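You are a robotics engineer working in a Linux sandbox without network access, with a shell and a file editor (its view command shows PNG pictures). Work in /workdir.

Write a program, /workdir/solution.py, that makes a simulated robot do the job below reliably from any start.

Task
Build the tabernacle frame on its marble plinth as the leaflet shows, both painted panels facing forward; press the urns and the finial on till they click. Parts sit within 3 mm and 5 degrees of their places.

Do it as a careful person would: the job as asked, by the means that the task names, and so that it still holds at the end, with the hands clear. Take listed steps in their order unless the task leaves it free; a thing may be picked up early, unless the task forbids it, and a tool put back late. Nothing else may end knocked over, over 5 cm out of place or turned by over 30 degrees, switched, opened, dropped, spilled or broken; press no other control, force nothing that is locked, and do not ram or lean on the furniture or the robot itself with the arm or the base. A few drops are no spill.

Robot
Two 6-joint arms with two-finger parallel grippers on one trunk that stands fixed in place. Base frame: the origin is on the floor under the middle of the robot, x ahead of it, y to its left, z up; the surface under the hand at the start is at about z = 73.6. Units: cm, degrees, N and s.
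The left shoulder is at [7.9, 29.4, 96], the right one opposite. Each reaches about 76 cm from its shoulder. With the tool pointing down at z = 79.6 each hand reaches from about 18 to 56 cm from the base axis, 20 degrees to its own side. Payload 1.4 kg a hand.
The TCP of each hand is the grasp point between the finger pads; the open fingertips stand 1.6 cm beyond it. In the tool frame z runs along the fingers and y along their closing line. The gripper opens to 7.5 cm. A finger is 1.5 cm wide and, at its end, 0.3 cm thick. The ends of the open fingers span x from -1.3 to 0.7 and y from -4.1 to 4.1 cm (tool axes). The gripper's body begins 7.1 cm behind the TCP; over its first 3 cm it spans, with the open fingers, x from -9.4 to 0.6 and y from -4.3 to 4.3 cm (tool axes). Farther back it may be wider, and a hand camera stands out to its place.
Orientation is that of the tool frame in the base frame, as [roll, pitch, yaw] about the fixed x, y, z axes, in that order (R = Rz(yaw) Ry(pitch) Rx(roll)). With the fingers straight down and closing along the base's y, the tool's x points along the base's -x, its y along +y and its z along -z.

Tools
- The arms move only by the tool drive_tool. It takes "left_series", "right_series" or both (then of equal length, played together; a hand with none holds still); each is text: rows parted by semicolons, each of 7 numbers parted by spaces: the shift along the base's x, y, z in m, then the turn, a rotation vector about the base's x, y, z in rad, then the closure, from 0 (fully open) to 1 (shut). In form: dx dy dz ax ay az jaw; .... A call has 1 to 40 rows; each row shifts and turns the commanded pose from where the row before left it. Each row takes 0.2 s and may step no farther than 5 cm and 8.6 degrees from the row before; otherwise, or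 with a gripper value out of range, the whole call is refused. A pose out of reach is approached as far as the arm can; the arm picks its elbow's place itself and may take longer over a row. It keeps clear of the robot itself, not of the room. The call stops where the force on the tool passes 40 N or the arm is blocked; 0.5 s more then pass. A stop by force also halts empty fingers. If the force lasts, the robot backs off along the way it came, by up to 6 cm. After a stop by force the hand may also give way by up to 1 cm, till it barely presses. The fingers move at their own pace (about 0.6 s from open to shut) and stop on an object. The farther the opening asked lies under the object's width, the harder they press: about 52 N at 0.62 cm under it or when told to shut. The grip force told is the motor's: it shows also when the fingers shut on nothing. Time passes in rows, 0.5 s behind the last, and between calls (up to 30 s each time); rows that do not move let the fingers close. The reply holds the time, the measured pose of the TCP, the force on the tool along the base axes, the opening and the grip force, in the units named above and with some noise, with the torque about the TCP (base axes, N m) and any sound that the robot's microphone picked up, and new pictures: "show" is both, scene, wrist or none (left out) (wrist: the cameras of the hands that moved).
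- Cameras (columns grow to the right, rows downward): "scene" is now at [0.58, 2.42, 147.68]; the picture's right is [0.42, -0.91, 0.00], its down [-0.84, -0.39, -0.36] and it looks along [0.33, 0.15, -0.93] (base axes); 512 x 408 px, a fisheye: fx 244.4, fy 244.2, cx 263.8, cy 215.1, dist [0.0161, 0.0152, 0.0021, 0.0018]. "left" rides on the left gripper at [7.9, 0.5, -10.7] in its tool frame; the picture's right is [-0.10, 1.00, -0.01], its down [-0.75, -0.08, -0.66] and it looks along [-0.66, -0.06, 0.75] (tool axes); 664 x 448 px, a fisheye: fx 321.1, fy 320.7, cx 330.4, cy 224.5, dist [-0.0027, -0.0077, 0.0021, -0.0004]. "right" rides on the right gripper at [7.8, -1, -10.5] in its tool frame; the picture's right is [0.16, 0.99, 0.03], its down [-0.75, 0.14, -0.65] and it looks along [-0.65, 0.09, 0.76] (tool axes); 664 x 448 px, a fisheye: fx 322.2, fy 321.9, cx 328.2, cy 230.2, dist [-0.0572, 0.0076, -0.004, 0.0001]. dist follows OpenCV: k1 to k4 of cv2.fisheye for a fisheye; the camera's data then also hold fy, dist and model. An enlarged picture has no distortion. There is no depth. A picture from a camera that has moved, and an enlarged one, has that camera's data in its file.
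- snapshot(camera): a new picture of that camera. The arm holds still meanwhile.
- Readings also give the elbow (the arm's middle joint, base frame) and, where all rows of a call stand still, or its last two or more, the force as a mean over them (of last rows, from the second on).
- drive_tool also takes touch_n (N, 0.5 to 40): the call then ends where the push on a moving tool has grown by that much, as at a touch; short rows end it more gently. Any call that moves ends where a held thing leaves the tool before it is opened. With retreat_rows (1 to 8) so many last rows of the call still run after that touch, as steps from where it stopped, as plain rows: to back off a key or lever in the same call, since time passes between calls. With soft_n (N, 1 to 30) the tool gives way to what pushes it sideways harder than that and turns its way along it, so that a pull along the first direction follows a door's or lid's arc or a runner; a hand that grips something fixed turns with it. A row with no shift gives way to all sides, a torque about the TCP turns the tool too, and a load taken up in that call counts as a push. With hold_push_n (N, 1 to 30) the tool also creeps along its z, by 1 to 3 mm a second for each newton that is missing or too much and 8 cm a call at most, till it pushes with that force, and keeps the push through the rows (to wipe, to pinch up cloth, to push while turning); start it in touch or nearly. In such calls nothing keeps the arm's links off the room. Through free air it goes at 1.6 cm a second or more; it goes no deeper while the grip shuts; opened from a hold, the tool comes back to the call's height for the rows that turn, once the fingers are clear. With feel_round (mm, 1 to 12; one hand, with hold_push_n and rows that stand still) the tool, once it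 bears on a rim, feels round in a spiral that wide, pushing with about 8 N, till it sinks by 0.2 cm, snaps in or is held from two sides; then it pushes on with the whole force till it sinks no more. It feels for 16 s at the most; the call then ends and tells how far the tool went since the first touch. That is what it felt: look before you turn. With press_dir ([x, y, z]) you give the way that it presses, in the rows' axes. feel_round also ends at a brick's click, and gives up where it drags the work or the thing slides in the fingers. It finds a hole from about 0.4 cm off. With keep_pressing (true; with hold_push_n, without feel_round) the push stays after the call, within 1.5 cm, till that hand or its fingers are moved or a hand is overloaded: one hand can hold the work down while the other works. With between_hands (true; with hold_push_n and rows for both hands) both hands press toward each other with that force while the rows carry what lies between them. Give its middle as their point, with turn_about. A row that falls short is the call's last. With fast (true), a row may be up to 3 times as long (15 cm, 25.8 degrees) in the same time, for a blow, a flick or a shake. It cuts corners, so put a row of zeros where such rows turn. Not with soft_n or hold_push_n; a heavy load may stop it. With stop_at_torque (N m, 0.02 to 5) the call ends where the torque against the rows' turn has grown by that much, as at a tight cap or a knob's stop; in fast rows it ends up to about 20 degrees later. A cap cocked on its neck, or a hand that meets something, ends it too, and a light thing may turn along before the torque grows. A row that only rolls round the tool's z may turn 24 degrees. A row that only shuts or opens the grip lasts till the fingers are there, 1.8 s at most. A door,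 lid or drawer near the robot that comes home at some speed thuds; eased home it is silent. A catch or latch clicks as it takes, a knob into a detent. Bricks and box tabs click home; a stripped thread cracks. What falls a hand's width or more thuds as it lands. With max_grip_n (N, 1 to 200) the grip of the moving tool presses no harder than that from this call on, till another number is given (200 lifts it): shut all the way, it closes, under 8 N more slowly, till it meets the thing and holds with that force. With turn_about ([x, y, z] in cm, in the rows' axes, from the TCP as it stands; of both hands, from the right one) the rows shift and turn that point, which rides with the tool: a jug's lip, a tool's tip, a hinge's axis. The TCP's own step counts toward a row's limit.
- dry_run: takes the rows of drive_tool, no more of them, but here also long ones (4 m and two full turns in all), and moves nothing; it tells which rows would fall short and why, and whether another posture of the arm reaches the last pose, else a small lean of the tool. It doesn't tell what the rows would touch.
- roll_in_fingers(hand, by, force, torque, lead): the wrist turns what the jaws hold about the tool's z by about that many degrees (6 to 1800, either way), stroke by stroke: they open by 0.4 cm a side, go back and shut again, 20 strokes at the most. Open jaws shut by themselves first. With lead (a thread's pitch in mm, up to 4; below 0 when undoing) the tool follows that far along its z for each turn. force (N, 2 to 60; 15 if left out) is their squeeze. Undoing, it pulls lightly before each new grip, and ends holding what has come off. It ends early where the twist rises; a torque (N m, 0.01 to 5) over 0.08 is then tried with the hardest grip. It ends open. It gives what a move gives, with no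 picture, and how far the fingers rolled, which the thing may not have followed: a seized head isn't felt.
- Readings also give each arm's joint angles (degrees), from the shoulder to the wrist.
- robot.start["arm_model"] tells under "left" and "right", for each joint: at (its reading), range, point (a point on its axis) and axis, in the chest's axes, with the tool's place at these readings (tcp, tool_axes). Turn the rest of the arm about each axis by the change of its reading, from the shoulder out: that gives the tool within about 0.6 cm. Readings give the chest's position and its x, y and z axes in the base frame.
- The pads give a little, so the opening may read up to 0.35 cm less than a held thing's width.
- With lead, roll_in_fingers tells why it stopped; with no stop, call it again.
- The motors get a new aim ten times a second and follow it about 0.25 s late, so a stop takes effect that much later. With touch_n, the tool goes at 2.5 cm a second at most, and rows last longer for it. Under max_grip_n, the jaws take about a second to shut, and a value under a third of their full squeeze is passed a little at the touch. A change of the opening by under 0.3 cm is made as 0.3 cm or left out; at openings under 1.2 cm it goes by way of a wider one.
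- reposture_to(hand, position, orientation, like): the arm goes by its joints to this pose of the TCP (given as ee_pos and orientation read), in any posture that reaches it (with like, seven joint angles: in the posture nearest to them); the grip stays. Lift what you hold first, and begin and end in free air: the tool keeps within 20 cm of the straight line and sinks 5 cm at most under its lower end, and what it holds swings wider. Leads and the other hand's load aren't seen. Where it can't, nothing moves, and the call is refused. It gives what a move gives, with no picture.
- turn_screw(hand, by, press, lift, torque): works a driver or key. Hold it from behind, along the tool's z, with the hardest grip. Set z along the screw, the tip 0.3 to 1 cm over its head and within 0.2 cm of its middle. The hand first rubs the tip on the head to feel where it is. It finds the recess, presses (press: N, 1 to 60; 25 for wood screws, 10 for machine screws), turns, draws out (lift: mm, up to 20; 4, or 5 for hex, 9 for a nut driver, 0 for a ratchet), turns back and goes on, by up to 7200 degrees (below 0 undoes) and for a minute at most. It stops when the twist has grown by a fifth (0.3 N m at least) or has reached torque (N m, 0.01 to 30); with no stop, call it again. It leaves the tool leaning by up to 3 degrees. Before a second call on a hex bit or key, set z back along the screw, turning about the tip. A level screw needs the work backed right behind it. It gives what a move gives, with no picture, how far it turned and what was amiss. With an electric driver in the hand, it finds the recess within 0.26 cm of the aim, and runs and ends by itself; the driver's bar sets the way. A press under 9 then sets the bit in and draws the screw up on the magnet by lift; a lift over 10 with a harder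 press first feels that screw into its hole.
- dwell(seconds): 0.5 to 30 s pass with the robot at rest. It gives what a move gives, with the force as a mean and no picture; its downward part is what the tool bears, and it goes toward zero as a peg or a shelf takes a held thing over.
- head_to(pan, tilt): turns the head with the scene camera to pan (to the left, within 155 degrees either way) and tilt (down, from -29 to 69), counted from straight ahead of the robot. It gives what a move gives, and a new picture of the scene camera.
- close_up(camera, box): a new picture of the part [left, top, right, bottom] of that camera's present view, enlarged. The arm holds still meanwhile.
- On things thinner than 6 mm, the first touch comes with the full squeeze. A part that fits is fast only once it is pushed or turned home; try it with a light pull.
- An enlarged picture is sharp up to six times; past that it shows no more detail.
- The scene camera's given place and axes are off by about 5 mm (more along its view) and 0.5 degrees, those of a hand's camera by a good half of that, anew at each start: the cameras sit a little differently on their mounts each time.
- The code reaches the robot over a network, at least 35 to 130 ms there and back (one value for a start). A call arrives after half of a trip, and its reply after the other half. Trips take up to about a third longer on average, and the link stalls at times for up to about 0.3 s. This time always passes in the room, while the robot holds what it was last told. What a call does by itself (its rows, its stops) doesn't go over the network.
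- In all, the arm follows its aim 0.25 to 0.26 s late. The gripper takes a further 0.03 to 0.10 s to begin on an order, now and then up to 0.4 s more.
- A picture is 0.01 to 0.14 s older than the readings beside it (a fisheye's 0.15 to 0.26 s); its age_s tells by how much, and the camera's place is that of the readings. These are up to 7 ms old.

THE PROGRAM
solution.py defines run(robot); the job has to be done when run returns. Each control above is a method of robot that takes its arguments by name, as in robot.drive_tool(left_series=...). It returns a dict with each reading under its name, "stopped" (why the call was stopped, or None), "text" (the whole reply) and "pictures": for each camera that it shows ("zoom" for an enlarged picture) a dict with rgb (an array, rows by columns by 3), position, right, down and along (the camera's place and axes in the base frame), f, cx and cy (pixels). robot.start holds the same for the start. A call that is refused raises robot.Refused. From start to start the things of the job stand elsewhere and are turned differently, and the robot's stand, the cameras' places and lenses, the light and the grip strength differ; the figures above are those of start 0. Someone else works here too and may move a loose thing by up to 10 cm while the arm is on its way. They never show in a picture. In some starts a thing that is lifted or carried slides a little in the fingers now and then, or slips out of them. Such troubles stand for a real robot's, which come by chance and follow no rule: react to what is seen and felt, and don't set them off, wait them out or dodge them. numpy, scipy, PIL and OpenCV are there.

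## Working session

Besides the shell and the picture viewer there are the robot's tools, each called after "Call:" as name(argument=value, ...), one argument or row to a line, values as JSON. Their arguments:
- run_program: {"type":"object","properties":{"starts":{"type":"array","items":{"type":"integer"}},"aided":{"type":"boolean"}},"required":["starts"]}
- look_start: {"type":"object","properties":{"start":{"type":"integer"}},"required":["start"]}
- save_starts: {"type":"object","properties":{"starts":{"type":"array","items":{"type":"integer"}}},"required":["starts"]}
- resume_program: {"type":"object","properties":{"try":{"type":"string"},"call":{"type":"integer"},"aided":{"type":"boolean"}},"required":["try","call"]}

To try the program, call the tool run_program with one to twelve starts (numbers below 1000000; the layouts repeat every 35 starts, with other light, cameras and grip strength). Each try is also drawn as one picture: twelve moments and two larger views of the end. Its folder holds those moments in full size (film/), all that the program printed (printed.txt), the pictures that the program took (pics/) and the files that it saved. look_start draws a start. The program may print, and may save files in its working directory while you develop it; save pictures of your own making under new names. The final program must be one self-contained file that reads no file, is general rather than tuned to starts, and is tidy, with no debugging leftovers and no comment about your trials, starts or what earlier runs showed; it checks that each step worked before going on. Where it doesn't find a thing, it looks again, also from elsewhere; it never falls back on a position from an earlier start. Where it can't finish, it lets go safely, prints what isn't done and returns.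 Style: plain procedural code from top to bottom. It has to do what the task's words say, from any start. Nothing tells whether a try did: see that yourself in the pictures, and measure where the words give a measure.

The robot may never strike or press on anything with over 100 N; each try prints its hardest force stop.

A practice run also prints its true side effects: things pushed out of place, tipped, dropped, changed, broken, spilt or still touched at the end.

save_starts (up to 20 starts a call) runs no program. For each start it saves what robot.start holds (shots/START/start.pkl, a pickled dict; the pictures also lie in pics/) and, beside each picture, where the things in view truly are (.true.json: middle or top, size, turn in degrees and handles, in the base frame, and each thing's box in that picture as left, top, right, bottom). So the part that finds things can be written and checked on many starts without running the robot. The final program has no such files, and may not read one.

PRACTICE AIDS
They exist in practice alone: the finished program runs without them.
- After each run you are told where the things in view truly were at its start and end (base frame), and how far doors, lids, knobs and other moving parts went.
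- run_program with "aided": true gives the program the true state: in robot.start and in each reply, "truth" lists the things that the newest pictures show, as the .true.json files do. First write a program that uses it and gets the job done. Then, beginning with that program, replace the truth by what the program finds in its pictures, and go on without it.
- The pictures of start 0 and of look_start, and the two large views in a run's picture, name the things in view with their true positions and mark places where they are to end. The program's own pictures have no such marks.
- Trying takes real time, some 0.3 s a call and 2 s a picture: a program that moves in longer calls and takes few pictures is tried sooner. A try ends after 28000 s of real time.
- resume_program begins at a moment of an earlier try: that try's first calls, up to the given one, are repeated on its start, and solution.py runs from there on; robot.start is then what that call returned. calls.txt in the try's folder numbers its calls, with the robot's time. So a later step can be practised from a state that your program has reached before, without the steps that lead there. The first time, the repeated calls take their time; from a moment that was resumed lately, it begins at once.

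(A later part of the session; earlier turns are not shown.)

```bash
cd /workdir && cat src/85_skill.py
```

```text
# ---------------------------------------------------------------- picking and placing

SHUT = 0.3
LIGHT_GRIP, FULL_GRIP = {'apron': 3, 'landscape': 5}, 200
FAIR_LIKENESS, GOOD_LIKENESS = 0.35, 0.5

# Where to try a part on its seat: how far along the line of sight, where the camera is least sure, and across it.
TRIES = [(0, 0), (0.16, 0), (0, 0.15), (-0.16, 0), (0, -0.15), (0.32, 0), (0.16, 0.16), (0.16, -0.16), (-0.32, 0),
         (-0.16, 0.16), (-0.16, -0.16), (0, 0.3), (0, -0.3)]
LOW_ENOUGH = {'capital': 0.7, 'urn': 0.4, 'finial': 0.4}


def fingers(arm):
    return [{'shape': FINGER_SHAPES[side], 'pose': tool_pose(arm) @ shift(side * (arm['width'] / 2 + 0.12) * Y)}
            for side in ENDS]


def see_held(world, arm, view, guesses=()):
    """Find how the part sits in the fingers, and how well its edges fit; the less expected a pose, the better it must fit."""
    part, tool, camera, mount = arm['held'], tool_pose(arm), view['camera'], true_mount(arm)
    things = blockers(world) + fingers(arm)
    views = [dict(view, balls=without_fingers(view['balls']))] + glance(world, part, things)

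    def refit(expected, handicap, slip=np.eye(4)):
        part['pose'], camera['pose'] = tool @ slip @ expected, tool @ mount
        sliding = [freedom([part], tool[:3, 3], [0.2, 0.1, 0.2], [1, 3, 1], tool[:3, :3])] if handicap else []
        fit(views, [part], things, [camera_freedom(view, part)] + sliding, CLOSE_FIT)
        change = mount @ inverse(camera['pose']) @ part['pose'] @ inverse(expected)
        handicap += min(length(change[:3, 3]) / 10 + length(turn_between(np.eye(4), change)) / 120, 0.18)
        score = likeness(world, views, part, without(things, part)) - handicap
        return score, agreement(views, [part], things)[0], part['pose'], camera['pose']

    tried = [refit(part['in_hand'], 0), refit(part['in_hand'], 0.03)]
    tried += [refit(guess, 0.03 if k else -0.07) for k, guess in enumerate(guesses)]
    if best(tried)[1] < 0.75:
        slips = [shift([x, 0, z]) @ turn(tilt * Y) for x in (-0.7, 0, 0.7) for z in (-0.6, 0, 0.6, 1.2)
                 for tilt in (-12, 0, 12)] + [turn(end * tilt) for end in ENDS for tilt in (12 * X, 12 * Z, 26 * Y)]
        tried += [refit(part['in_hand'], 0.12 / len(views), slip) for slip in slips]
    _, matched, part['pose'], camera['pose'] = best(tried)
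    part['in_hand'] = mount @ inverse(camera['pose']) @ part['pose']
    trim_to(arm, camera)
    log('  views', [np.array(agreement([v], [part], things)) for v in views], np.array([t[0] for t in tried[:6]]), len(tried))
    shot(views, world['parts'], part['kind'])
    if arm['width'] < SHUT:
        raise Setback('the %s has slipped out' % part['kind'])
    return matched


def draw_up(world, arm):
    """Pull upward harder and harder, swaying to and fro, till a panel is out of its rack."""
    start, joints = tool_pose(arm), arm['joints']
    up, across = (overdrive(arm, joints, start[:3, 3], way) for way in (Z, start[:3, 1]))
    for count, newtons in enumerate(np.arange(1.5, 9, 0.5)):
        lead = newtons * (up + np.outer([0, 0.18, 0.25, 0.25], (-1) ** count * across))
        drive(world, arm, link_poses(arm, joints + lead)[-1], touching=True)
        log('    draw', newtons, (tool_pose(arm) - start)[:3, 3], arm['width'])
        if (tool_pose(arm) - start)[2, 3] > 2.7:
            return
    put_back(world, arm, start)


def put_back(world, arm, tool):
    kind = arm['held']['kind']
    glide(world, arm, tool, 0.8)
    home_in(world, arm, tool, 0.4)
    let_go(world, arm)
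    raise Setback('the %s did not come along' % kind)


def close_on(world, arm, part, grip, width):
    """Shut the fingers; gives the part's likely poses in them, from squared up by the pads to as askew as it stood.

    A panel that is taken askew is drawn from its rack under a light grip, as a hard one would wedge it there.
    """
    in_hand = max(inverse(tool_pose(arm)) @ part['pose'] @ symmetries(part['kind']), key=lambda at: np.trace(at @ grip))
    askew = in_hand @ grip
    slant = angle(askew[:3, 1], Y)
    gently = slant > 2.5 and part['kind'] in PANELS
    for _ in range(1 + gently):
        set_opening(world, arm, 0, max_grip_n=LIGHT_GRIP[part['kind']] if gently else FULL_GRIP)
    if not -0.45 < arm['width'] + 0.15 - width < 0.45 + slant / 12:
        raise Setback('the fingers missed the %s' % part['kind'])
    guesses = [shift(-askew[1, 3] * Y) @ turn(share * np.degrees(np.cross(askew[:3, 1], Y))) @ in_hand
               for share in np.linspace(1, 0, int(slant / 5) + 1)]
    part['in_hand'], arm['held'], arm['pressed'] = guesses[0], part, part if part['kind'] in PRESSED else None
    carry_along(arm)
    if gently:
        draw_up(world, arm)
    return guesses


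def pick_up(world, move):
    """Take a part and lift it; tells whether things still lay as the move was planned for."""
    part, arm, count = move['part'], move['arm'], len(world['parts'])
    approach = inverse(part['pose']) @ move['tool']
    arm['opening'] = opening_for(move['width'])
    travel_to(world, arm, move['tool'] @ shift(-BACK_OFF * Z))
    view = look(world, arm)
    if not still_there(world, view, part):
        forget(world, part)
    forget_gone(world, view, [other for other in without(loose_parts(world), part)
                              if length(middle_of(other) - eye_of(view)) < 30])
    if world['ghosts']:
        find_parts(world, view)
        if len(world['parts']) < count:
            raise Setback('a part is not where it was')
        world['ghosts'] = []
        return False
    home_in(world, arm, part['pose'] @ approach @ shift(-BACK_OFF * Z), 0.5)
    home_in(world, arm, part['pose'] @ approach @ shift(-0.4 * Z), 0.4)
    still_there(world, look(world, arm), part)
    home_in(world, arm, part['pose'] @ approach, 0.15)
    take(world, arm, part, move['grip'], move['width'])
    return True


def take(world, arm, part, grip, width):
    """Grip a part and lift it, and see that it has come along and how it sits in the fingers."""
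    stood, height, racked = part['pose'], middle_of(part)[2], part['kind'] in PANELS
    guesses = close_on(world, arm, part, grip, width)
    lift(world, arm, height + LIFT - middle_of(part)[2])
    set_opening(world, arm, 0, max_grip_n=FULL_GRIP)
    view = look(world, arm)
    see_held(world, arm, view, guesses + [inverse(tool_pose(arm)) @ stood] * racked)
    if racked and middle_of(part)[2] < height + 1.7:
        put_back(world, arm, shift((height - middle_of(part)[2]) * Z) @ tool_pose(arm))


def lift(world, arm, height):
    """Raise the held part; where it does not come along, leave it."""
    start = tool_pose(arm)
    targets = np.array([shift(height * Z + back * unit(arm['foot'] - start[:3, 3])) @ start for back in (0, 0.5, 1, 2, 3)])
    try:
        home_in(world, arm, targets[np.minimum(joints_for(arm, targets)[1], 0).argmax()], 0.8)
    except Setback:
        if arm['width'] > SHUT and (tool_pose(arm) - start)[2, 3] < 1:
            let_go(world, arm)
        raise


def lower(world, arm, goal, depth):
    """Let the held part straight down, shaking it where it catches; gives the height at which it stays."""
    part = arm['held']
    height = (part['pose'] - goal)[2, 3]
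    tool, lowest = shift(-height * Z) @ tool_pose(arm), 0 if part['kind'] in SLIDE else -0.4
    for _ in range(8):
        aim, before = max(min(height, depth) - 0.8, lowest), min(height, depth - 0.2)
        glide(world, arm, shift(aim * Z) @ tool, 0.4, touching=True)
        log('    low %.2f'%aim, (part['pose'] - goal)[:3, 3], turn_between(goal, part['pose']).round(1), arm['force'].round())
        if max(aim + 0.35, 0.2) < (part['pose'] - goal)[2, 3] < depth - 0.15 + 0.3 * (part['kind'] in ('pedestal', 'base')):
            wiggle(world, arm, shift(aim * Z) @ tool)
            log('    wig     ', (part['pose'] - goal)[:3, 3], turn_between(goal, part['pose']).round(1), arm['force'].round())
        height = (part['pose'] - goal)[2, 3]
        if aim == lowest or height > before - 0.15:
            break
    return height


def let_go(world, arm):
    """Open a little for the part to settle, then further; a tilted hand rises as it draws back."""
    glide(world, arm, tool_pose(arm))
    arm['held'] = None
    for opening in (arm['width'] + 0.65, opening_for(arm['width'])):
        set_opening(world, arm, opening, max_grip_n=FULL_GRIP)
    tool = tool_pose(arm)
    way = [tool @ shift(min(1.5 * back, 1.3) * tool[2, 0] * X - back * Z) for back in np.linspace(0, BACK_OFF, 10)]
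    last = len(way) - 1 - np.minimum(joints_for(arm, np.array(way[::-1]))[1], -1).argmax()
    drive(world, arm, readings_for(arm, way[:last] + [way[last]] * 3))


def touch_down(world, arm, most):
    """Go on downward till the held part is borne, and let go."""
    tool = tool_pose(arm)
    for depth in np.arange(0.9, most, 0.4):
        glide(world, arm, shift(-depth * Z) @ tool, 0.4, touching=True)
        if (tool - tool_pose(arm))[2, 3] < 0.95 * depth - 0.2:
            break
    let_go(world, arm)


def set_down(world, arm, place):
    """Put the held part on the mat."""
    part = arm['held']
    travel_to(world, arm, shift(LIFT * Z) @ place @ inverse(part['in_hand']))
    doubt = 0.6 if see_held(world, arm, look(world, arm)) > 0.55 else 3
    home_in(world, arm, shift(doubt * Z) @ place @ inverse(part['in_hand']), 0.3)
    touch_down(world, arm, doubt + 2)
    part['pose'] = settled(world, part['shape'], place[:3, :3], middle_of(part))
    if not still_there(world, look(world, arm, [part]), part):
        raise Setback('the %s did not stay where it was put' % part['kind'])


def insert(world, arm, on_plinth, depth, lead_in):
    """Line the held part up over its seat and let it down; where it meets the rim, try a little aside."""
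    part, plinth = arm['held'], the_plinth(world)
    anchor = plinth['pose']

    def tool_for(offset):
        return shift(offset) @ plinth['pose'] @ on_plinth @ inverse(part['in_hand'])

    def check_grip():
        joints, room = joints_for(arm, approaches(tool_for(0 * Z))[:4])
        apart = arm_gaps(arm, arm_balls(arm, joints, arm['width']), obstacles(world, part), 1)
        if room.min() < -1 or apart.min() < -0.3:
            raise Setback('the grip on the %s no longer suits its seat' % part['kind'])

    def see_both():
        move_along(frame_parts(world), anchor @ inverse(plinth['pose']))
        view = look(world, arm)
        if see_held(world, arm, view) < 0.5:
            raise Setback('the %s has turned in the fingers' % part['kind'])
        if not see_frame(world, view, screens(world, arm)):
            raise Setback('the frame is not where it was')
        check_grip()

    check_grip()
    travel_to(world, arm, tool_for(LIFT * Z + lead_in))
    see_both()
    anchor = plinth['pose']
    swoop(world, arm, tool_for((depth + 0.9) * Z + lead_in / 2), lead_in)
    see_both()
    sight = heading((part['pose'] - tool_pose(arm) @ arm['mount'])[:3, 3])
    for count, (along, across) in enumerate(TRIES):
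        aside = moved(turn(sight * Z), [along + 0.08 * (part['kind'] in PRESSED), across, 0])
        hover = aside + (depth + 0.45) * Z
        for share in (1, 0.7, 0.5, 0.5):
            swoop(world, arm, between(tool_pose(arm), tool_for(hover), [share])[0], lead_in)
            see_both()
            goal = plinth['pose'] @ on_plinth
            miss = (part['pose'] - goal)[:3, 3] - hover
            log('    hov', aside, miss, turn_between(goal, part['pose']).round(1), 'sight %.0f' % sight)
            if length(miss[:2]) + abs(turn_between(goal, part['pose'])[2]) * part['shape']['size'][0] / 200 < 0.1:
                break
        low_enough = max(LOW_ENOUGH.get(part['kind'], 0.27), min(0.27 + 0.1 * count, depth - 0.35, 0.6))
        if lower(world, arm, goal, depth) < low_enough or part.get('clicked'):
            return
        glide(world, arm, tool_for(hover), 0.5, touching=True)
    raise Setback('the %s does not go onto its seat' % part['kind'])


def seating(world, hand_views, part, home, seat):
    """How well the pictures show a part that was let go, and whether it then sits on its seat, not perched or leaning."""
    part['pose'], things, tried = home, blockers(world), []
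    scene_views = glance(world, part, things)
    if agreement(hand_views + scene_views, [part], things)[1] < 5 * part['shape']['radius']:
        return FAIR_LIKENESS, True
    rise, lean = seat[3] * world['scale'], np.degrees(min(seat[3] / part['shape']['size'][0], 0.25))
    faults = [shift(height * Z) @ turn(tilt * Y) for height, tilt in ((rise, 0), (rise / 2, lean), (rise / 2, -lean))]
    faults += [turn(end * 9 * X) for end in ENDS if part['kind'] == 'landscape']
    for faulty, offset in enumerate([np.eye(4)] + faults):
        part['pose'], views = home @ offset, [dict(view, camera=dict(view['camera'])) for view in hand_views]
        free = freedom([part], part['pose'][:3, 3], *((0.3, 6) if faulty else ([0.06, 0.06, 0.04], 1)))
        fit(views + scene_views, [part], things, [free, *map(camera_freedom, views)], CLOSE_FIT[not faulty:])
        score = likeness(world, views + scene_views, part, without(things, part))
        tried.append((score - 0.2 * bool(faulty), part['pose']))
    score, part['pose'] = best(tried)
    log('   seen', np.array([t[0] for t in tried]), middle_of(part) - middle_of(dict(part, pose=home)), turn_between(home, part['pose']), len(hand_views), len(scene_views))
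    shot(hand_views + scene_views, world['parts'], 'after')
    astray = length(middle_of(part) - moved(home, part['shape']['middle']))
    return score, astray < 0.4 and angle(part['pose'][:3, 2], Z) < 5


def seat_part(world, arm, place, seat):
    part, plinth = arm['held'], the_plinth(world)
    on_plinth, slide = inverse(plinth['pose']) @ place, SLIDE.get(part['kind'], 0)
    clear_of_apron = 0.7 * np.sign(seat[1]) * plinth['pose'][:3, 0] * (part['kind'] == 'pedestal')
    try:
        insert(world, arm, on_plinth, seat[3] * world['scale'] - slide, clear_of_apron)
    except Setback as why:
        if arm['width'] > SHUT or length((part['pose'] - place)[:3, 3]) > LIFT + 1:
            glide(world, arm, shift(clear_of_apron) @ tool_pose(arm))
            raise
        print('Over its seat:', why)
    let_go(world, arm)
    home = shift(-slide * Z) @ plinth['pose'] @ on_plinth
    score, seated = seating(world, [look(world, arm, [part])], part, home, seat)
    if score < GOOD_LIKENESS or not seated:
        park(world, arm)
        score, seated = seating(world, [], part, home, seat)
    if score < FAIR_LIKENESS or not seated:
        raise Setback('the %s does not sit on its seat' % part['kind'])
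    part['pose'], part['seat'] = home, seat


def press_home(world, part):
    """Grip a seated part and push it straight down, harder and harder till it clicks."""
    part['presses'] = part.get('presses', 0) + 1
    arm, tool, width = plan_press(world, part)
    grip, arm['opening'] = inverse(part['pose']) @ tool, opening_for(width)
    park(world, other_arm(world, arm))
    world['failures'].append(tool)
    travel_to(world, arm, tool @ shift(-BACK_OFF * Z))
    if not see_frame(world, look(world, arm), blockers(world)):
        raise Setback('the frame is not where it was')
    home = part['pose']
    home_in(world, arm, home @ grip, 0.15)
    close_on(world, arm, part, grip, width)
    tool = tool_pose(arm)

    def push(newtons, sunk, touching):
        joints = solve_joints(arm, readings_for(arm, [shift(-depth * Z) @ tool for depth in sunk]))[0]
        lead = np.array(newtons)[:, None] * overdrive(arm, joints, home[:3, 3])
        drive(world, arm, link_poses(arm, joints + lead)[-1], touching)

    try:
        for force in range(6, HARDEST_PUSH + 1, 3):
            push([force - 2, force - 1, force, force, force], [(tool - tool_pose(arm))[2, 3]], True)
            log('    press', force, (part['pose'] - home)[:3, 3], turn_between(tool, tool_pose(arm)).round(1), arm['force'].round(1))
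            if part.get('clicked'):
                break
        push(np.linspace(force, 0.5, 10), np.linspace((tool - tool_pose(arm))[2, 3], 0.1, 10), False)
    finally:
        arm['held'], part['pose'] = None, home
    let_go(world, arm)
    if not part.get('clicked'):
        raise Setback('the %s has not clicked on' % part['kind'])
    world['failures'].pop()


def put_away(world, arm):
    """Put the held part down wherever its present grip allows."""
    part, side = arm['held'], int(arm is world['arms'][1])
    grip = [inverse(part['in_hand'])[None], np.array([arm['width']]), None]
    hanging = turn_between(np.eye(4), DOWN @ part['in_hand'])
    for rest in RESTS[part['kind']] + [hanging]:
        tables = [grip_table(world, part, shift(0.5 * Z) @ at, grip) for at in free_places(world, part, 5, [rest])]
        worth, tool = best([(-np.inf, None)] + [(-costs[side, 0] - grudges(world, tools[side, 0]), tools[side, 0])
                                                for costs, tools in tables])
        if np.isfinite(worth):
            world['failures'].append(tool)
            set_down(world, arm, shift(-0.5 * Z) @ tool @ part['in_hand'])
            world['failures'].pop()
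            return
    raise Setback('there is no room to put the %s down' % part['kind'])
```

```bash
cd /workdir && cat src/90_run.py && cat exp/e3.py && cat exp/dbg.py
```

```text
# ---------------------------------------------------------------- the job

def open_seats(world):
    taken = [part['seat'] for part in frame_parts(world)]
    return [seat for step in STEPS for seat in step if seat not in taken]


def unpressed(world):
    return [part for part in frame_parts(world) if part['kind'] in PRESSED and not part.get('clicked')]


def to_press(world):
    return [part for part in unpressed(world) if part.get('presses', 0) < 4]


def advance(world, seat):
    """Make one carry toward filling a seat. A tool pose counts among the failures till its step has worked."""
    kind = seat[0]
    parts = loose_parts(world, kind)
    if not parts or 'plinth' in missing_kinds(world):
        raise Setback('the %s is not in sight' % ('plinth' if parts else kind))
    if kind in PANELS and not parts[0].get('faced'):
        check_face(world, parts[0])
    move = plan_rescue(world) or plan_step(world, seat)
    park(world, other_arm(world, move['arm']))
    world['failures'].append(move['tool'])
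    if pick_up(world, move):
        world['failures'][-1] = move['place'] @ move['grip']
        if move['final']:
            seat_part(world, move['arm'], move['place'], seat)
        else:
            set_down(world, move['arm'], move['place'])
    world['failures'].pop()


def free_hands(world):
    """Put down what a hand still holds, and open and raise a hand that has shut on something else or on nothing."""
    for arm in world['arms']:
        if arm['opening'] == 0:
            glide(world, arm, tool_pose(arm))
            if arm['held'] and arm['width'] > SHUT:
                lift(world, arm, 2.5)
                see_held(world, arm, look(world, arm))
                put_away(world, arm)
            else:
                world['parts'] = without(world['parts'], arm['held'])
                let_go(world, arm)


def attempt(step, *arguments):
    """Do a step, and tell whether it worked."""
    try:
        step(*arguments)
    except (Setback, ValueError) as why:
        print('Setback:', why)
        return False
    return True


def carry_on(world):
    if world['unsure']:
        free_hands(world)
        take_stock(world)
        world['unsure'] = False
    if to_press(world):
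        press_home(world, to_press(world)[0])
    elif open_seats(world):
        advance(world, open_seats(world)[0])


def work_left(world):
    return 2 * len(open_seats(world)) + len(to_press(world))


def build(world):
    """Fill the seats in the leaflet's order. After a setback or a thud, and at the end, see how things stand."""
    least_left, fruitless, world['unsure'] = work_left(world), 0, bool(missing_kinds(world))
    while fruitless < 22:
        last_look = not work_left(world)
        world['unsure'] |= last_look
        if not attempt(carry_on, world):
            world['unsure'] = True
        elif last_look and not work_left(world):
            return
        fruitless = 0 if work_left(world) < least_left else fruitless + 1 + world['unsure']
        least_left = min(work_left(world), least_left)


def withdraw(world):
    """Leave the hands empty and clear of the work."""
    any(attempt(free_hands, world) for _ in range(3))
    for arm in world['arms']:
        if arm['held']:
            attempt(touch_down, world, arm, (tool_pose(arm) - world['table']['pose'])[2, 3])
        any(attempt(park, world, arm) for _ in range(2))


def run(robot):
    world = {'robot': robot, 'arms': [make_arm(robot.start, name) for name in ('left', 'right')], 'parts': [],
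             'ghosts': [], 'failures': [], 'unsure': False, 'rearward': X, 'chance': np.random.default_rng(0)}
    raised = all(attempt(follow, world, arm, [arm['joints'], PARKED]) for arm in world['arms'])
    if raised and any(attempt(get_bearings, world, pan) for pan in (5, -3, 13)):
        build(world)
        withdraw(world)
    undone = ['the %s is not in place' % seat[0] for seat in open_seats(world)]
    undone += ['the %s has not clicked on' % part['kind'] for part in unpressed(world)]
    print('Not done: ' + '; '.join(undone) if undone else 'The frame is built.')
RESUME=None
_run=run
def run(robot):
    if RESUME:
        w=restore(robot,RESUME);build(w);withdraw(w)
    else: _run(Spy(robot));w=DBG['world']
    log('open',open_seats(w))
    dump(w,'w%04d'%DBG['calls'])
STOP="pedestal"
_work_left=work_left
def carry_on(w,_c=carry_on):
    if STOP and open_seats(w)[0][0]==STOP: raise Stop()
    _c(w)
class Stop(Exception): pass
def build(w,_b=build):
    try: _b(w)
    except Stop: pass
_get_bearings=get_bearings
def get_bearings(w,*a): DBG['world']=w;return _get_bearings(w,*a)
# ---- development hooks (not part of the final program)
import pickle,time,traceback
np.set_printoptions(precision=2,suppress=True,linewidth=200)
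LOG=open('log.txt','w');T0=time.time();DBG={'calls':0,'truth':None,'t':0,'world':None}
def log(*a): print('%4d %4.0fs'%(DBG['calls'],time.time()-T0),*a,file=LOG,flush=True)
class Spy:
    def __init__(s,r): s.r=r;s.start=r.start;s.Refused=r.Refused
    def __getattr__(s,n):
        f=getattr(s.r,n)
        def g(**k):
            o=f(**k);DBG['calls']+=1
            if o.get('truth'): DBG['truth']=o['truth']
            if n=='head_to': DBG['truth0']=o.get('truth');DBG['head']=o
            if n=='drive_tool':
                ex=[l for l in o['text'].split('\n') if l and not l.startswith(('t:','left_','right_','chest','head','left joints allow','right joints allow','truth','stops so far'))]
                DBG['text']=[l[:150] for l in o['text'].split('\n') if 'joints allow' in l] if DBG.get('verbose') else ''
                if ex or o['stopped']: log('   !',o['stopped'],[e[:200] for e in ex])
            return o
        return g
def dump(world,name):
    w={k:v for k,v in world.items() if k not in('robot','grips','shapes','fixtures','racks','easel','room','table')};w['overview']={k:v for k,v in w['overview'].items() if k not in('rgb','tones')}
    ps=w['parts']+[w['mat']];sh=[p.pop('shape') for p in ps]
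    pickle.dump((w,DBG.get('truth0') if name[0]=='w' else DBG['truth'],DBG['calls']),open(name+'.pkl','wb'))
    for p,s in zip(ps,sh): p['shape']=s
_locate_hand=locate_hand
def locate_hand(world,arm,picture,ignored=()):
    DBG['world']=world
    if 'grips' in world: dump(world,'k%04d'%DBG['calls'])
    arm['trim']=np.eye(4);q=solve_joints(arm,camera_pose(picture)@inverse(arm['mount']))[0];E=true_links(arm,q)[-1]@true_mount(arm)
    v=_locate_hand(world,arm,picture,ignored)
    log('  look',arm['name'],q.round(),'m%.2f'%v['matched'],'d%.2f a%.2f'%(length(eye_of(v)-E[:3,3]),length(turn_between(E,v['camera']['pose']))))
    return v
_mosaic=mosaic
def mosaic(tiles,*k):
    if 'tiles' not in DBG: DBG['tiles']=1;pickle.dump((DBG['head'],tiles),open('survey.pkl','wb'))
    return _mosaic(tiles,*k)
def restore(robot,path):
    w,DBG['truth0'],DBG['calls']=pickle.load(open('/workdir/runs/'+path+'.pkl','rb'))
    w['robot']=Spy(robot);w.setdefault('ghosts',[]);w.setdefault('unsure',False);w.setdefault('failures',[]);furnish(w);w['grips']={k:grips(k,w['shapes'][k],w['scale'],np.array([7.9,0,-10.6])) for k in PINCHES};DBG['world']=w;DBG['tiles']=1
    for a in w['arms']: read_arm(a,robot.start);a['aim']=a['read'];a.setdefault('pressed',None)
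    return w
def shot(view,things,name):
    if isinstance(view,list): return [shot(v,things,name+'_s'*k) for k,v in enumerate(view)]
    im=np.ascontiguousarray(np.clip(view['rgb']-30,0,255).astype(np.uint8)[...,::-1])
    for t in things:
        p,_,w,_=seen_contour(view,t,blockers(DBG['world']))
        for u,k in zip(project(view,p),w): cv2.circle(im,tuple(np.round(u*8).astype(int)),4,(0,255,0) if k>.5 else (255,0,255),-1,cv2.LINE_AA,3)
    cv2.imwrite('o%04d_%s.jpg'%(DBG['calls'],name),im[::-1,::-1] if view['dist'] is not None else im)
_see_held=see_held
def see_held(world,arm,view,*a):
    p=arm['held'];h=p['in_hand'];m=-1
    try: m=_see_held(world,arm,view,*a)
    finally: d=p['in_hand']@inverse(h);log('  held',p['kind'],'m%.2f'%m,d[:3,3],turn_between(np.eye(4),d),'w',arm['width'])
    return m
def truth_of(kind):
    return [(t['centre'],t['yaw'],t['tilt'],t['foot_top_z']) for t in DBG['truth'] or [] if kind in t['name']]
_pick_up=pick_up
def pick_up(w,mv):
    log('==',mv['part']['kind'],'%.0f'%mv['cost'],mv['arm']['name'],mv['final'],'w%.1f tilt %.0f %.0f'%(mv['width'],angle(mv['tool'][:3,2],-Z),angle((mv['place']@mv['grip'])[:3,2],-Z)));return _pick_up(w,mv)
_advance=advance
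def advance(w,seat):
    dump(w,'w%04d'%DBG['calls']);log('dump',seat[0]);return _advance(w,seat)
import builtins
def print(*a,**k):
    if 'file' not in k:
        log('>>',*a)
        if isinstance(a[-1],ValueError): log('>> CRASH',traceback.format_exc())
    else: builtins.print(*a,**k)
_find_parts=find_parts
def find_parts(w,view):
    n=len(w['parts']);m=missing_kinds(w);_find_parts(w,view)
    log('  find',m if len(m)<6 else len(m),[(p['kind'],round(float(p['score']),2),round(angle(p['pose'][:3,2],Z))) for p in w['parts'][n:]][-6:],'missing',missing_kinds(w));shot(view,w['parts'],'find')
_press_home=press_home
def press_home(w,p):
    dump(w,'w%04d'%DBG['calls']);log('dump press',p['kind']);return _press_home(w,p)
_drive=drive
def drive(w,arm,readings,touching=False,**o):
    a0=arm['aim']
    try: return _drive(w,arm,readings,touching,**o)
    finally: log('      d',arm['name'][0],'T' if touching else 'F',len(readings),(readings[-1]-a0)[:3,3],'miss',(arm['read']-readings[-1])[:3,3],'%.1f'%length(turn_between(readings[-1],arm['read'])),arm['force'].round(),arm['joints'].round(),DBG.get('text',''))
```

```bash
cd /workdir && cat src/65_move.py && cat src/62_body.py
```

```text
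# ---------------------------------------------------------------- moving

PARKED = np.array([16.0, -35, 75, 50, 90, 0])
CM_PER_DEGREE = np.array([0.8, 0.8, 0.7, 0.4, 0.3, 0.2])


class Setback(Exception):
    """A step did not work; the message says why."""


def other_arm(world, arm):
    return without(world['arms'], arm)[0]


def present_balls(arm):
    return arm_balls(arm, arm['joints'], arm['width'])


def robot_balls(world):
    return np.vstack([present_balls(arm) for arm in world['arms']])


def obstacles(world, *ignored):
    return without(blockers(world) + world['room'] + world['ghosts'], *ignored)


def arm_gaps(arm, balls, things, most):
    """The distance of each ball beyond the shoulder from the things; the camera's also from its own arm."""
    found = gaps(balls[:, 3:], things, most)
    to_camera = length(balls[:, :15, :3] - balls[:, -1:, :3]) - balls[:, :15, 3] - balls[:, -1:, 3]
    found[:, -1] = np.minimum(found[:, -1], to_camera.min(1))
    return found


def clearance(world, arm, joints, most):
    held = arm['held']
    balls = arm_balls(arm, joints, max(arm['width'], arm['opening']))
    if held:
        points = np.vstack([held['shape']['edges'][::5, :3], held['shape']['skin'][::13, :3]])
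        load = placed_balls(true_links(arm, joints)[-1] @ held['in_hand'], table(points, 0.1))
        balls = np.concatenate([balls[:, :-1], load, balls[:, -1:]], 1)
    return np.minimum(arm_gaps(arm, balls, obstacles(world, held), most).min(1),
                      ball_gaps(balls, present_balls(other_arm(world, arm)), most + 2).min(1) - 2)


def waypoints(world, arm, ends):
    """Joint angles that a path might pass: back and up from its ends, then at random ever wider around it."""
    tools, chance, count = true_links(arm, ends)[-1], world['chance'], 500
    retreats = np.vstack([shift(up * Z) @ tools @ shift(-back * Z) for back in (0, 3, 7, 13) for up in (0, 3, 7, 13)])
    scattered = ends[0] + np.clip(chance.uniform(-0.3, 1.3, (count, 1)), 0, 1) * (ends[1] - ends[0])
    scattered += chance.normal(size=(count, 6)) * np.linspace(2, 25, count)[:, None] / np.sqrt(CM_PER_DEGREE)
    joints = np.clip(np.vstack([joints_for(arm, retreats[2:])[0], scattered]),
                     np.maximum(arm['limits'][:, 0] + 3, [-90, -90, arm['crook'] + 25, -90, 20, -180]),
                     np.minimum(arm['limits'][:, 1] - 3, [120, 120, 170, 81, 160, 180]))
    return joints[wrist_reach(arm, joints) > 7]


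def joint_distances(first, second):
    return cdist(np.atleast_2d(first) * CM_PER_DEGREE, np.atleast_2d(second) * CM_PER_DEGREE)


def joint_line(a, b):
    return np.linspace(a, b, int(joint_distances(a, b)[0, 0] / 1.2) + 3)


def shortest_path(world, arm, nodes, free):
    """A short way from the first node to the second that is free throughout and keeps the hand low."""
    heights = link_poses(arm, nodes)[-1][:, 2, 3] - world['mat']['pose'][2, 3]
    costs, checked = (joint_distances(nodes, nodes) + 5) * (1 + np.add.outer(heights, heights) / 100), set()
    for _ in range(len(nodes)):
        total, before = dijkstra(costs, indices=0, return_predecessors=True)
        if np.isinf(total[1]):
            break
        route = [1]
        while route[0]:
            route.insert(0, before[route[0]])
        for a, b in (pair for pair in zip(route, route[1:]) if pair not in checked):
            if not free(joint_line(nodes[a], nodes[b])).all():
                costs[a, b] = costs[b, a] = 0
                break
            checked.add((a, b))
        else:
            return list(nodes[route])
    return None


def winding_path(ends, nodes, free):
    """Any free way between the ends, found by growing a tree of routes from each toward the nodes."""
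    trees = [[[end]] for end in ends]

    def grow(tree, node):
        route = tree[joint_distances([route[-1] for route in tree], node).argmin()]
        line = joint_line(route[-1], node)
        count = np.append(free(line), False).argmin()
        tree.append(route + [node if count == len(line) else line[count * 2 // 3]])
        return count == len(line)

    for node, side in itertools.product(nodes, (0, 1)):
        grow(trees[side], node)
        if grow(trees[1 - side], trees[side][-1][-1]):
            route, kept = trees[0][-1] + trees[1][-1][-2::-1], [0]
            while kept[-1] < len(route) - 1:
                kept.append(max(k for k in range(kept[-1] + 1, len(route))
                                if k == kept[-1] + 1 or free(joint_line(route[kept[-1]], route[k])).all()))
            return [route[k] for k in kept]
    return None


def plan_path(world, arm, goal, wanted):
    """Joint angles that lead to the goal, with the wanted margin to everything or as much of it as can be had."""
    ends = np.array([arm['joints'], goal])
    at_ends = clearance(world, arm, ends, wanted + 1) - 0.15
    for margin in (wanted, 1.8, 1, 0.4):

        def free(joints):
            needed = (at_ends + margin / 15 * joint_distances(joints, ends)).min(1)
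            return clearance(world, arm, joints, margin + 0.1) >= np.minimum(needed, margin)

        nodes = waypoints(world, arm, ends)
        nodes = nodes[free(nodes)]
        path = shortest_path(world, arm, np.vstack([ends, nodes[:120]]), free) or winding_path(ends, nodes, free)
        if path:
            return path
    raise Setback('no clear way for the %s arm' % arm['name'])


def wrist_reach(arm, joints):
    links = link_poses(arm, joints)
    return dot(links[4][..., :3, 3] - arm['foot'], links[0][..., :3, 0])


def between(start, end, shares):
    offset, twist = (end - start)[:3, 3], turn_between(start, end)
    return [shift(share * offset) @ turn(share * twist, start[:3, 3]) @ start for share in shares]


def short_steps(start, end):
    """The way between two readings, in steps that one row may take."""
    count = int(max(length((end - start)[:3, 3]) / 4.9, length(turn_between(start, end)) / 8.5)) + 1
    poses = between(start, end, np.linspace(0, 1, count + 1))
    return list(zip(poses, poses[1:]))


def series(steps, opening):
    rows = [[*(b - a)[:3, 3] / 100, *np.radians(turn_between(a, b)), 1 - opening / FULL_OPENING] for a, b in steps]
    return '; '.join(' '.join('%.6f' % value for value in row) for row in rows)


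def drive(world, arm, readings, touching=False, **options):
    """Command the arm so that, unhindered, it would give these readings.

    The arm's aim is the reading that its command stands for; after a move in free air that is the actual one.
    """
    robot = world['robot']
    steps = [step for a, b in zip([arm['aim'], *readings], readings) for step in short_steps(a, b)]
    for some in (steps[first:first + 40] for first in range(0, len(steps), 40)):
        try:
            reply = robot.drive_tool(**{arm['name'] + '_series': series(some, arm['opening'])}, **options)
        except robot.Refused as why:
            raise Setback('a move of the %s arm was refused: %s' % (arm['name'], why))
        for each in world['arms']:
            read_arm(each, reply)
        sound = re.search('heard:.*(snap|click|pop)', reply['text'])
        if sound and arm['pressed']:
            arm['pressed']['clicked'] = sound[1] != 'pop'
        world['unsure'] |= bool(re.search('heard:.*thud', reply['text']))
        end, cut_short = some[-1][1], reply['stopped'] or 'out of reach' in reply['text']
        astray = not touching and length((end - arm['read'])[:3, 3]) > (2 if cut_short else 4.5)
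        arm['aim'] = end if (touching or astray) and not cut_short else arm['read']
        if reply['stopped'] or astray:
            raise Setback('the %s arm was %s' % (arm['name'], reply['stopped'] or 'held up'))


def eased(readings_at, stride, paces=np.ones(9)):
    """Readings along a way given as a function of 0 to 1, with a gentle start and end; paces below 1 slow it."""
    marks = np.linspace(0, 1, len(paces))
    rough = readings_at(marks)
    rows = np.cumsum([0] + [max(length((b - a)[:3, 3]) / stride, length(turn_between(a, b)) / 7, 1e-6) / pace
                            for a, b, pace in zip(rough, rough[1:], np.minimum(paces[1:], paces[:-1]))])
    time = np.linspace(0, 1, int(1.5 * rows[-1]) + 3)[1:]
    return list(readings_at(np.interp(time * time * (3 - 2 * time), rows / rows[-1], marks)))


def follow(world, arm, path):
    """Move by the joints; as they lag unevenly, go slowly where things are near."""
    readings = []
    for a, b in zip(path, path[1:]):
        paces = np.maximum(clearance(world, arm, joint_line(a, b), 6) / 6, 0.33) if 'room' in world else np.ones(9)
        readings += eased(lambda shares: link_poses(arm, a + shares[:, None] * (b - a))[-1],
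                          3 if arm['held'] else 4.4, paces)
    drive(world, arm, readings + readings[-1:])


def travel(world, arm, goal, margin=3):
    arm['trim'] = np.eye(4)
    if np.abs(goal - arm['joints']).max() > 1.5:
        follow(world, arm, plan_path(world, arm, goal, margin))


def travel_to(world, arm, tool):
    arm['trim'] = np.eye(4)
    travel(world, arm, joints_for(arm, tool)[0])


def park(world, arm):
    if np.abs(PARKED - arm['joints']).max() > 6:
        travel(world, arm, PARKED)


def readings_for(arm, tools):
    joints, room = joints_for(arm, np.array([tool_pose(arm), *tools]))
    if room[1:].min() < min(room[0], 0) - 2:
        raise Setback('the %s arm cannot reach that far' % arm['name'])
    return link_poses(arm, joints[1:] + arm['joints'] - joints[0])[-1]


def glide(world, arm, tool, stride=1.5, touching=False):
    """Move the tool on a straight line."""
    start, end = arm['aim'], readings_for(arm, [tool])[0]
    drive(world, arm, eased(lambda shares: between(start, end, shares), stride) + [end, end], touching)


def home_in(world, arm, tool, within):
    """Go to a nearby pose, and make up for what the joints' friction leaves."""
    misses = [(tool - tool_pose(arm))[:3, 3]]
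    while length(misses[-1]) > within and len(misses) < (5 if length(misses[-1]) > 0.5 else 4):
        glide(world, arm, tool)
        misses.append((tool - tool_pose(arm))[:3, 3])
        before, after = length(misses[-2]), misses[-1] @ unit(misses[-2])
        if len(misses) > 2 and min(before, after) > max(0.8, 0.6 * before):
            arm['aim'] = shift(sum(misses[1:])) @ arm['aim']
            glide(world, arm, tool_pose(arm))
            raise Setback('the %s hand is held up' % arm['name'])


def swoop(world, arm, tool, aside):
    """Rise to one side, then come straight down to a pose; from there the tool goes on downward without swerving."""
    across, roll = unit(np.cross(Z, tool[:3, 3] - arm['foot'])), -2 * arm['side'] * np.sign(arm['joints'][5] - 45)
    top = shift(2 * Z + aside + np.copysign(0.6, across @ aside + 1e-6) * across) @ tool @ turn(roll * Z)
    rising = [shift(aside + height * Z) @ tool for height in (0.3, 1)]
    sinking = [shift(height * Z + np.clip(height - 0.45, 0, 0.8) * aside) @ tool
               for height in (2, 1.7, 1.3, 0.9, 0.55, 0.3, 0.1, 0, 0)]
    drive(world, arm, readings_for(arm, rising + [top, top] + sinking))


def wiggle(world, arm, tool):
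    """Shake the tool about a pose in a narrowing spiral."""
    offsets = np.linspace(0.5, 0, 13)[:, None] * np.resize(compass(4), (13, 3))
    drive(world, arm, readings_for(arm, [shift(offset) @ tool for offset in [*offsets, 0 * Z]]), touching=True)


def set_opening(world, arm, opening, **options):
    arm['opening'] = float(np.clip(opening, 0, FULL_OPENING))
    drive(world, arm, [arm['aim']] * 3, **options)

# ---------------------------------------------------------------- clearance
# The arms are covered with balls (x, y, z, radius); the fingers' balls are tight, the others generous.

def beads(a, b, radius, count):
    return table(np.linspace(a, b, count), radius)


def finger_balls():
    rows = []
    for z in (1.52, 1.25, 0.85, 0.35, -0.3, -1.1, -2, -3.2, -4.6, -6):
        low, high, thick = (np.interp(z, FINGER_SECTIONS[:, 0], column) for column in FINGER_SECTIONS.T[1:])
        rows.append(beads((low + thick / 2, thick / 2, z), (high - thick / 2, thick / 2, z), thick / 2, 4))
    return np.vstack(rows)


# Along a finger: z, its range in x, and its thickness.
FINGER_SECTIONS = np.array([(-6, -9.2, 1.1, 3), (-4.8, -8.5, 1.1, 3), (-3.4, -4.4, 1, 2.9), (-2, -3.2, 0.95, 2),
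                            (0, -1.6, 0.75, 1.1), (1.7, -0.55, 0.55, 0.3)])
FINGER_SHAPES = {side: shape([piece([np.array([(x, side * y, z) for z, low, high, thick in FINGER_SECTIONS
                                               for x in (low, high) for y in (0, thick)])])]) for side in ENDS}
FINGER = finger_balls()
PALM = np.vstack([beads((-8.2, y, -8), (-0.6, y, -8), 2.1, 4) for y in (-2.8, -0.9, 0.9, 2.8)]
                 + [beads((-7.4, 0, -11.5), (-4.4, 0, -11.5), 3.7, 2)])
LINK_BALLS = [beads(-5 * Z, 0 * Z, 5.5, 2), beads(4 * Z, 26.4 * Z, 5.2, 6), beads((-5.8, 0, 1.4), 25.2 * Z, 4.4, 7),
              np.vstack([beads((-3, 0, 3.5), (-7.5, 0, 7.4), 4, 3)]), beads(-Z, 2 * Z, 3.9, 2)]


def placed_balls(poses, balls):
    centres = balls[:, :3] @ np.swapaxes(poses[..., :3, :3], -1, -2) + poses[..., None, :3, 3]
    return np.concatenate([centres, np.broadcast_to(balls[:, 3:], centres.shape[:-1] + (1,))], -1)


def hand_balls(arm, opening):
    finger = FINGER + [0, opening / 2, 0, 0]
    camera = moved(arm['mount'], -1.0 * Z)
    return np.vstack([finger, finger * [1, -1, 1, 1], PALM, beads((0, 0, -11.3), camera, 1.1, 6), [[*camera, 2.5]]])


def arm_balls(arm, joints, opening):
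    links = true_links(arm, joints)
    return np.concatenate([placed_balls(link, balls) for link, balls in zip(links, LINK_BALLS)]
                          + [placed_balls(links[-1], hand_balls(arm, opening))], -2)


def gaps(balls, things, most):
    """Each ball's distance from the nearest of the things, or the given most if that is less."""
    centres, radii = np.ascontiguousarray(balls.reshape(-1, 4)[:, :3].T), balls[..., 3].ravel()
    found = np.full(len(radii), float(most))
    low, high = centres - radii - most, centres + radii + most
    for thing in things:
        form, corners = thing['shape'], moved(thing['pose'], thing['shape']['corners'])
        overlap = (low < corners.max(0)[:, None]) & (high > corners.min(0)[:, None])
        near = np.flatnonzero(overlap[0] & overlap[1] & overlap[2])
        local = thing['pose'][:3, :3].T @ (centres[:, near] - thing['pose'][:3, 3:])
        for planes, box in zip(form['planes'], form['boxes'][..., None]) if len(near) else ():
            apart = np.sqrt((np.maximum(np.maximum(box[0] - local, local - box[1]), 0) ** 2).sum(0))
            nearer = np.flatnonzero(apart - radii[near] < found[near])
            by_planes = (planes[:, :3] @ local[:, nearer] + planes[:, 3:]).max(0)
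            apart = np.where(by_planes > 0, np.maximum(by_planes, apart[nearer]), by_planes)
            found[near[nearer]] = np.minimum(found[near[nearer]], apart - radii[near[nearer]])
    return found.reshape(balls.shape[:-1])


def ball_gaps(balls, others, most):
    flat = balls.reshape(-1, 4)
    apart, nearest = cKDTree(others[:, :3]).query(flat[:, :3], distance_upper_bound=most + 11)
    return np.minimum(apart - np.append(others[:, 3], 0)[nearest] - flat[:, 3], most).reshape(balls.shape[:-1])
```

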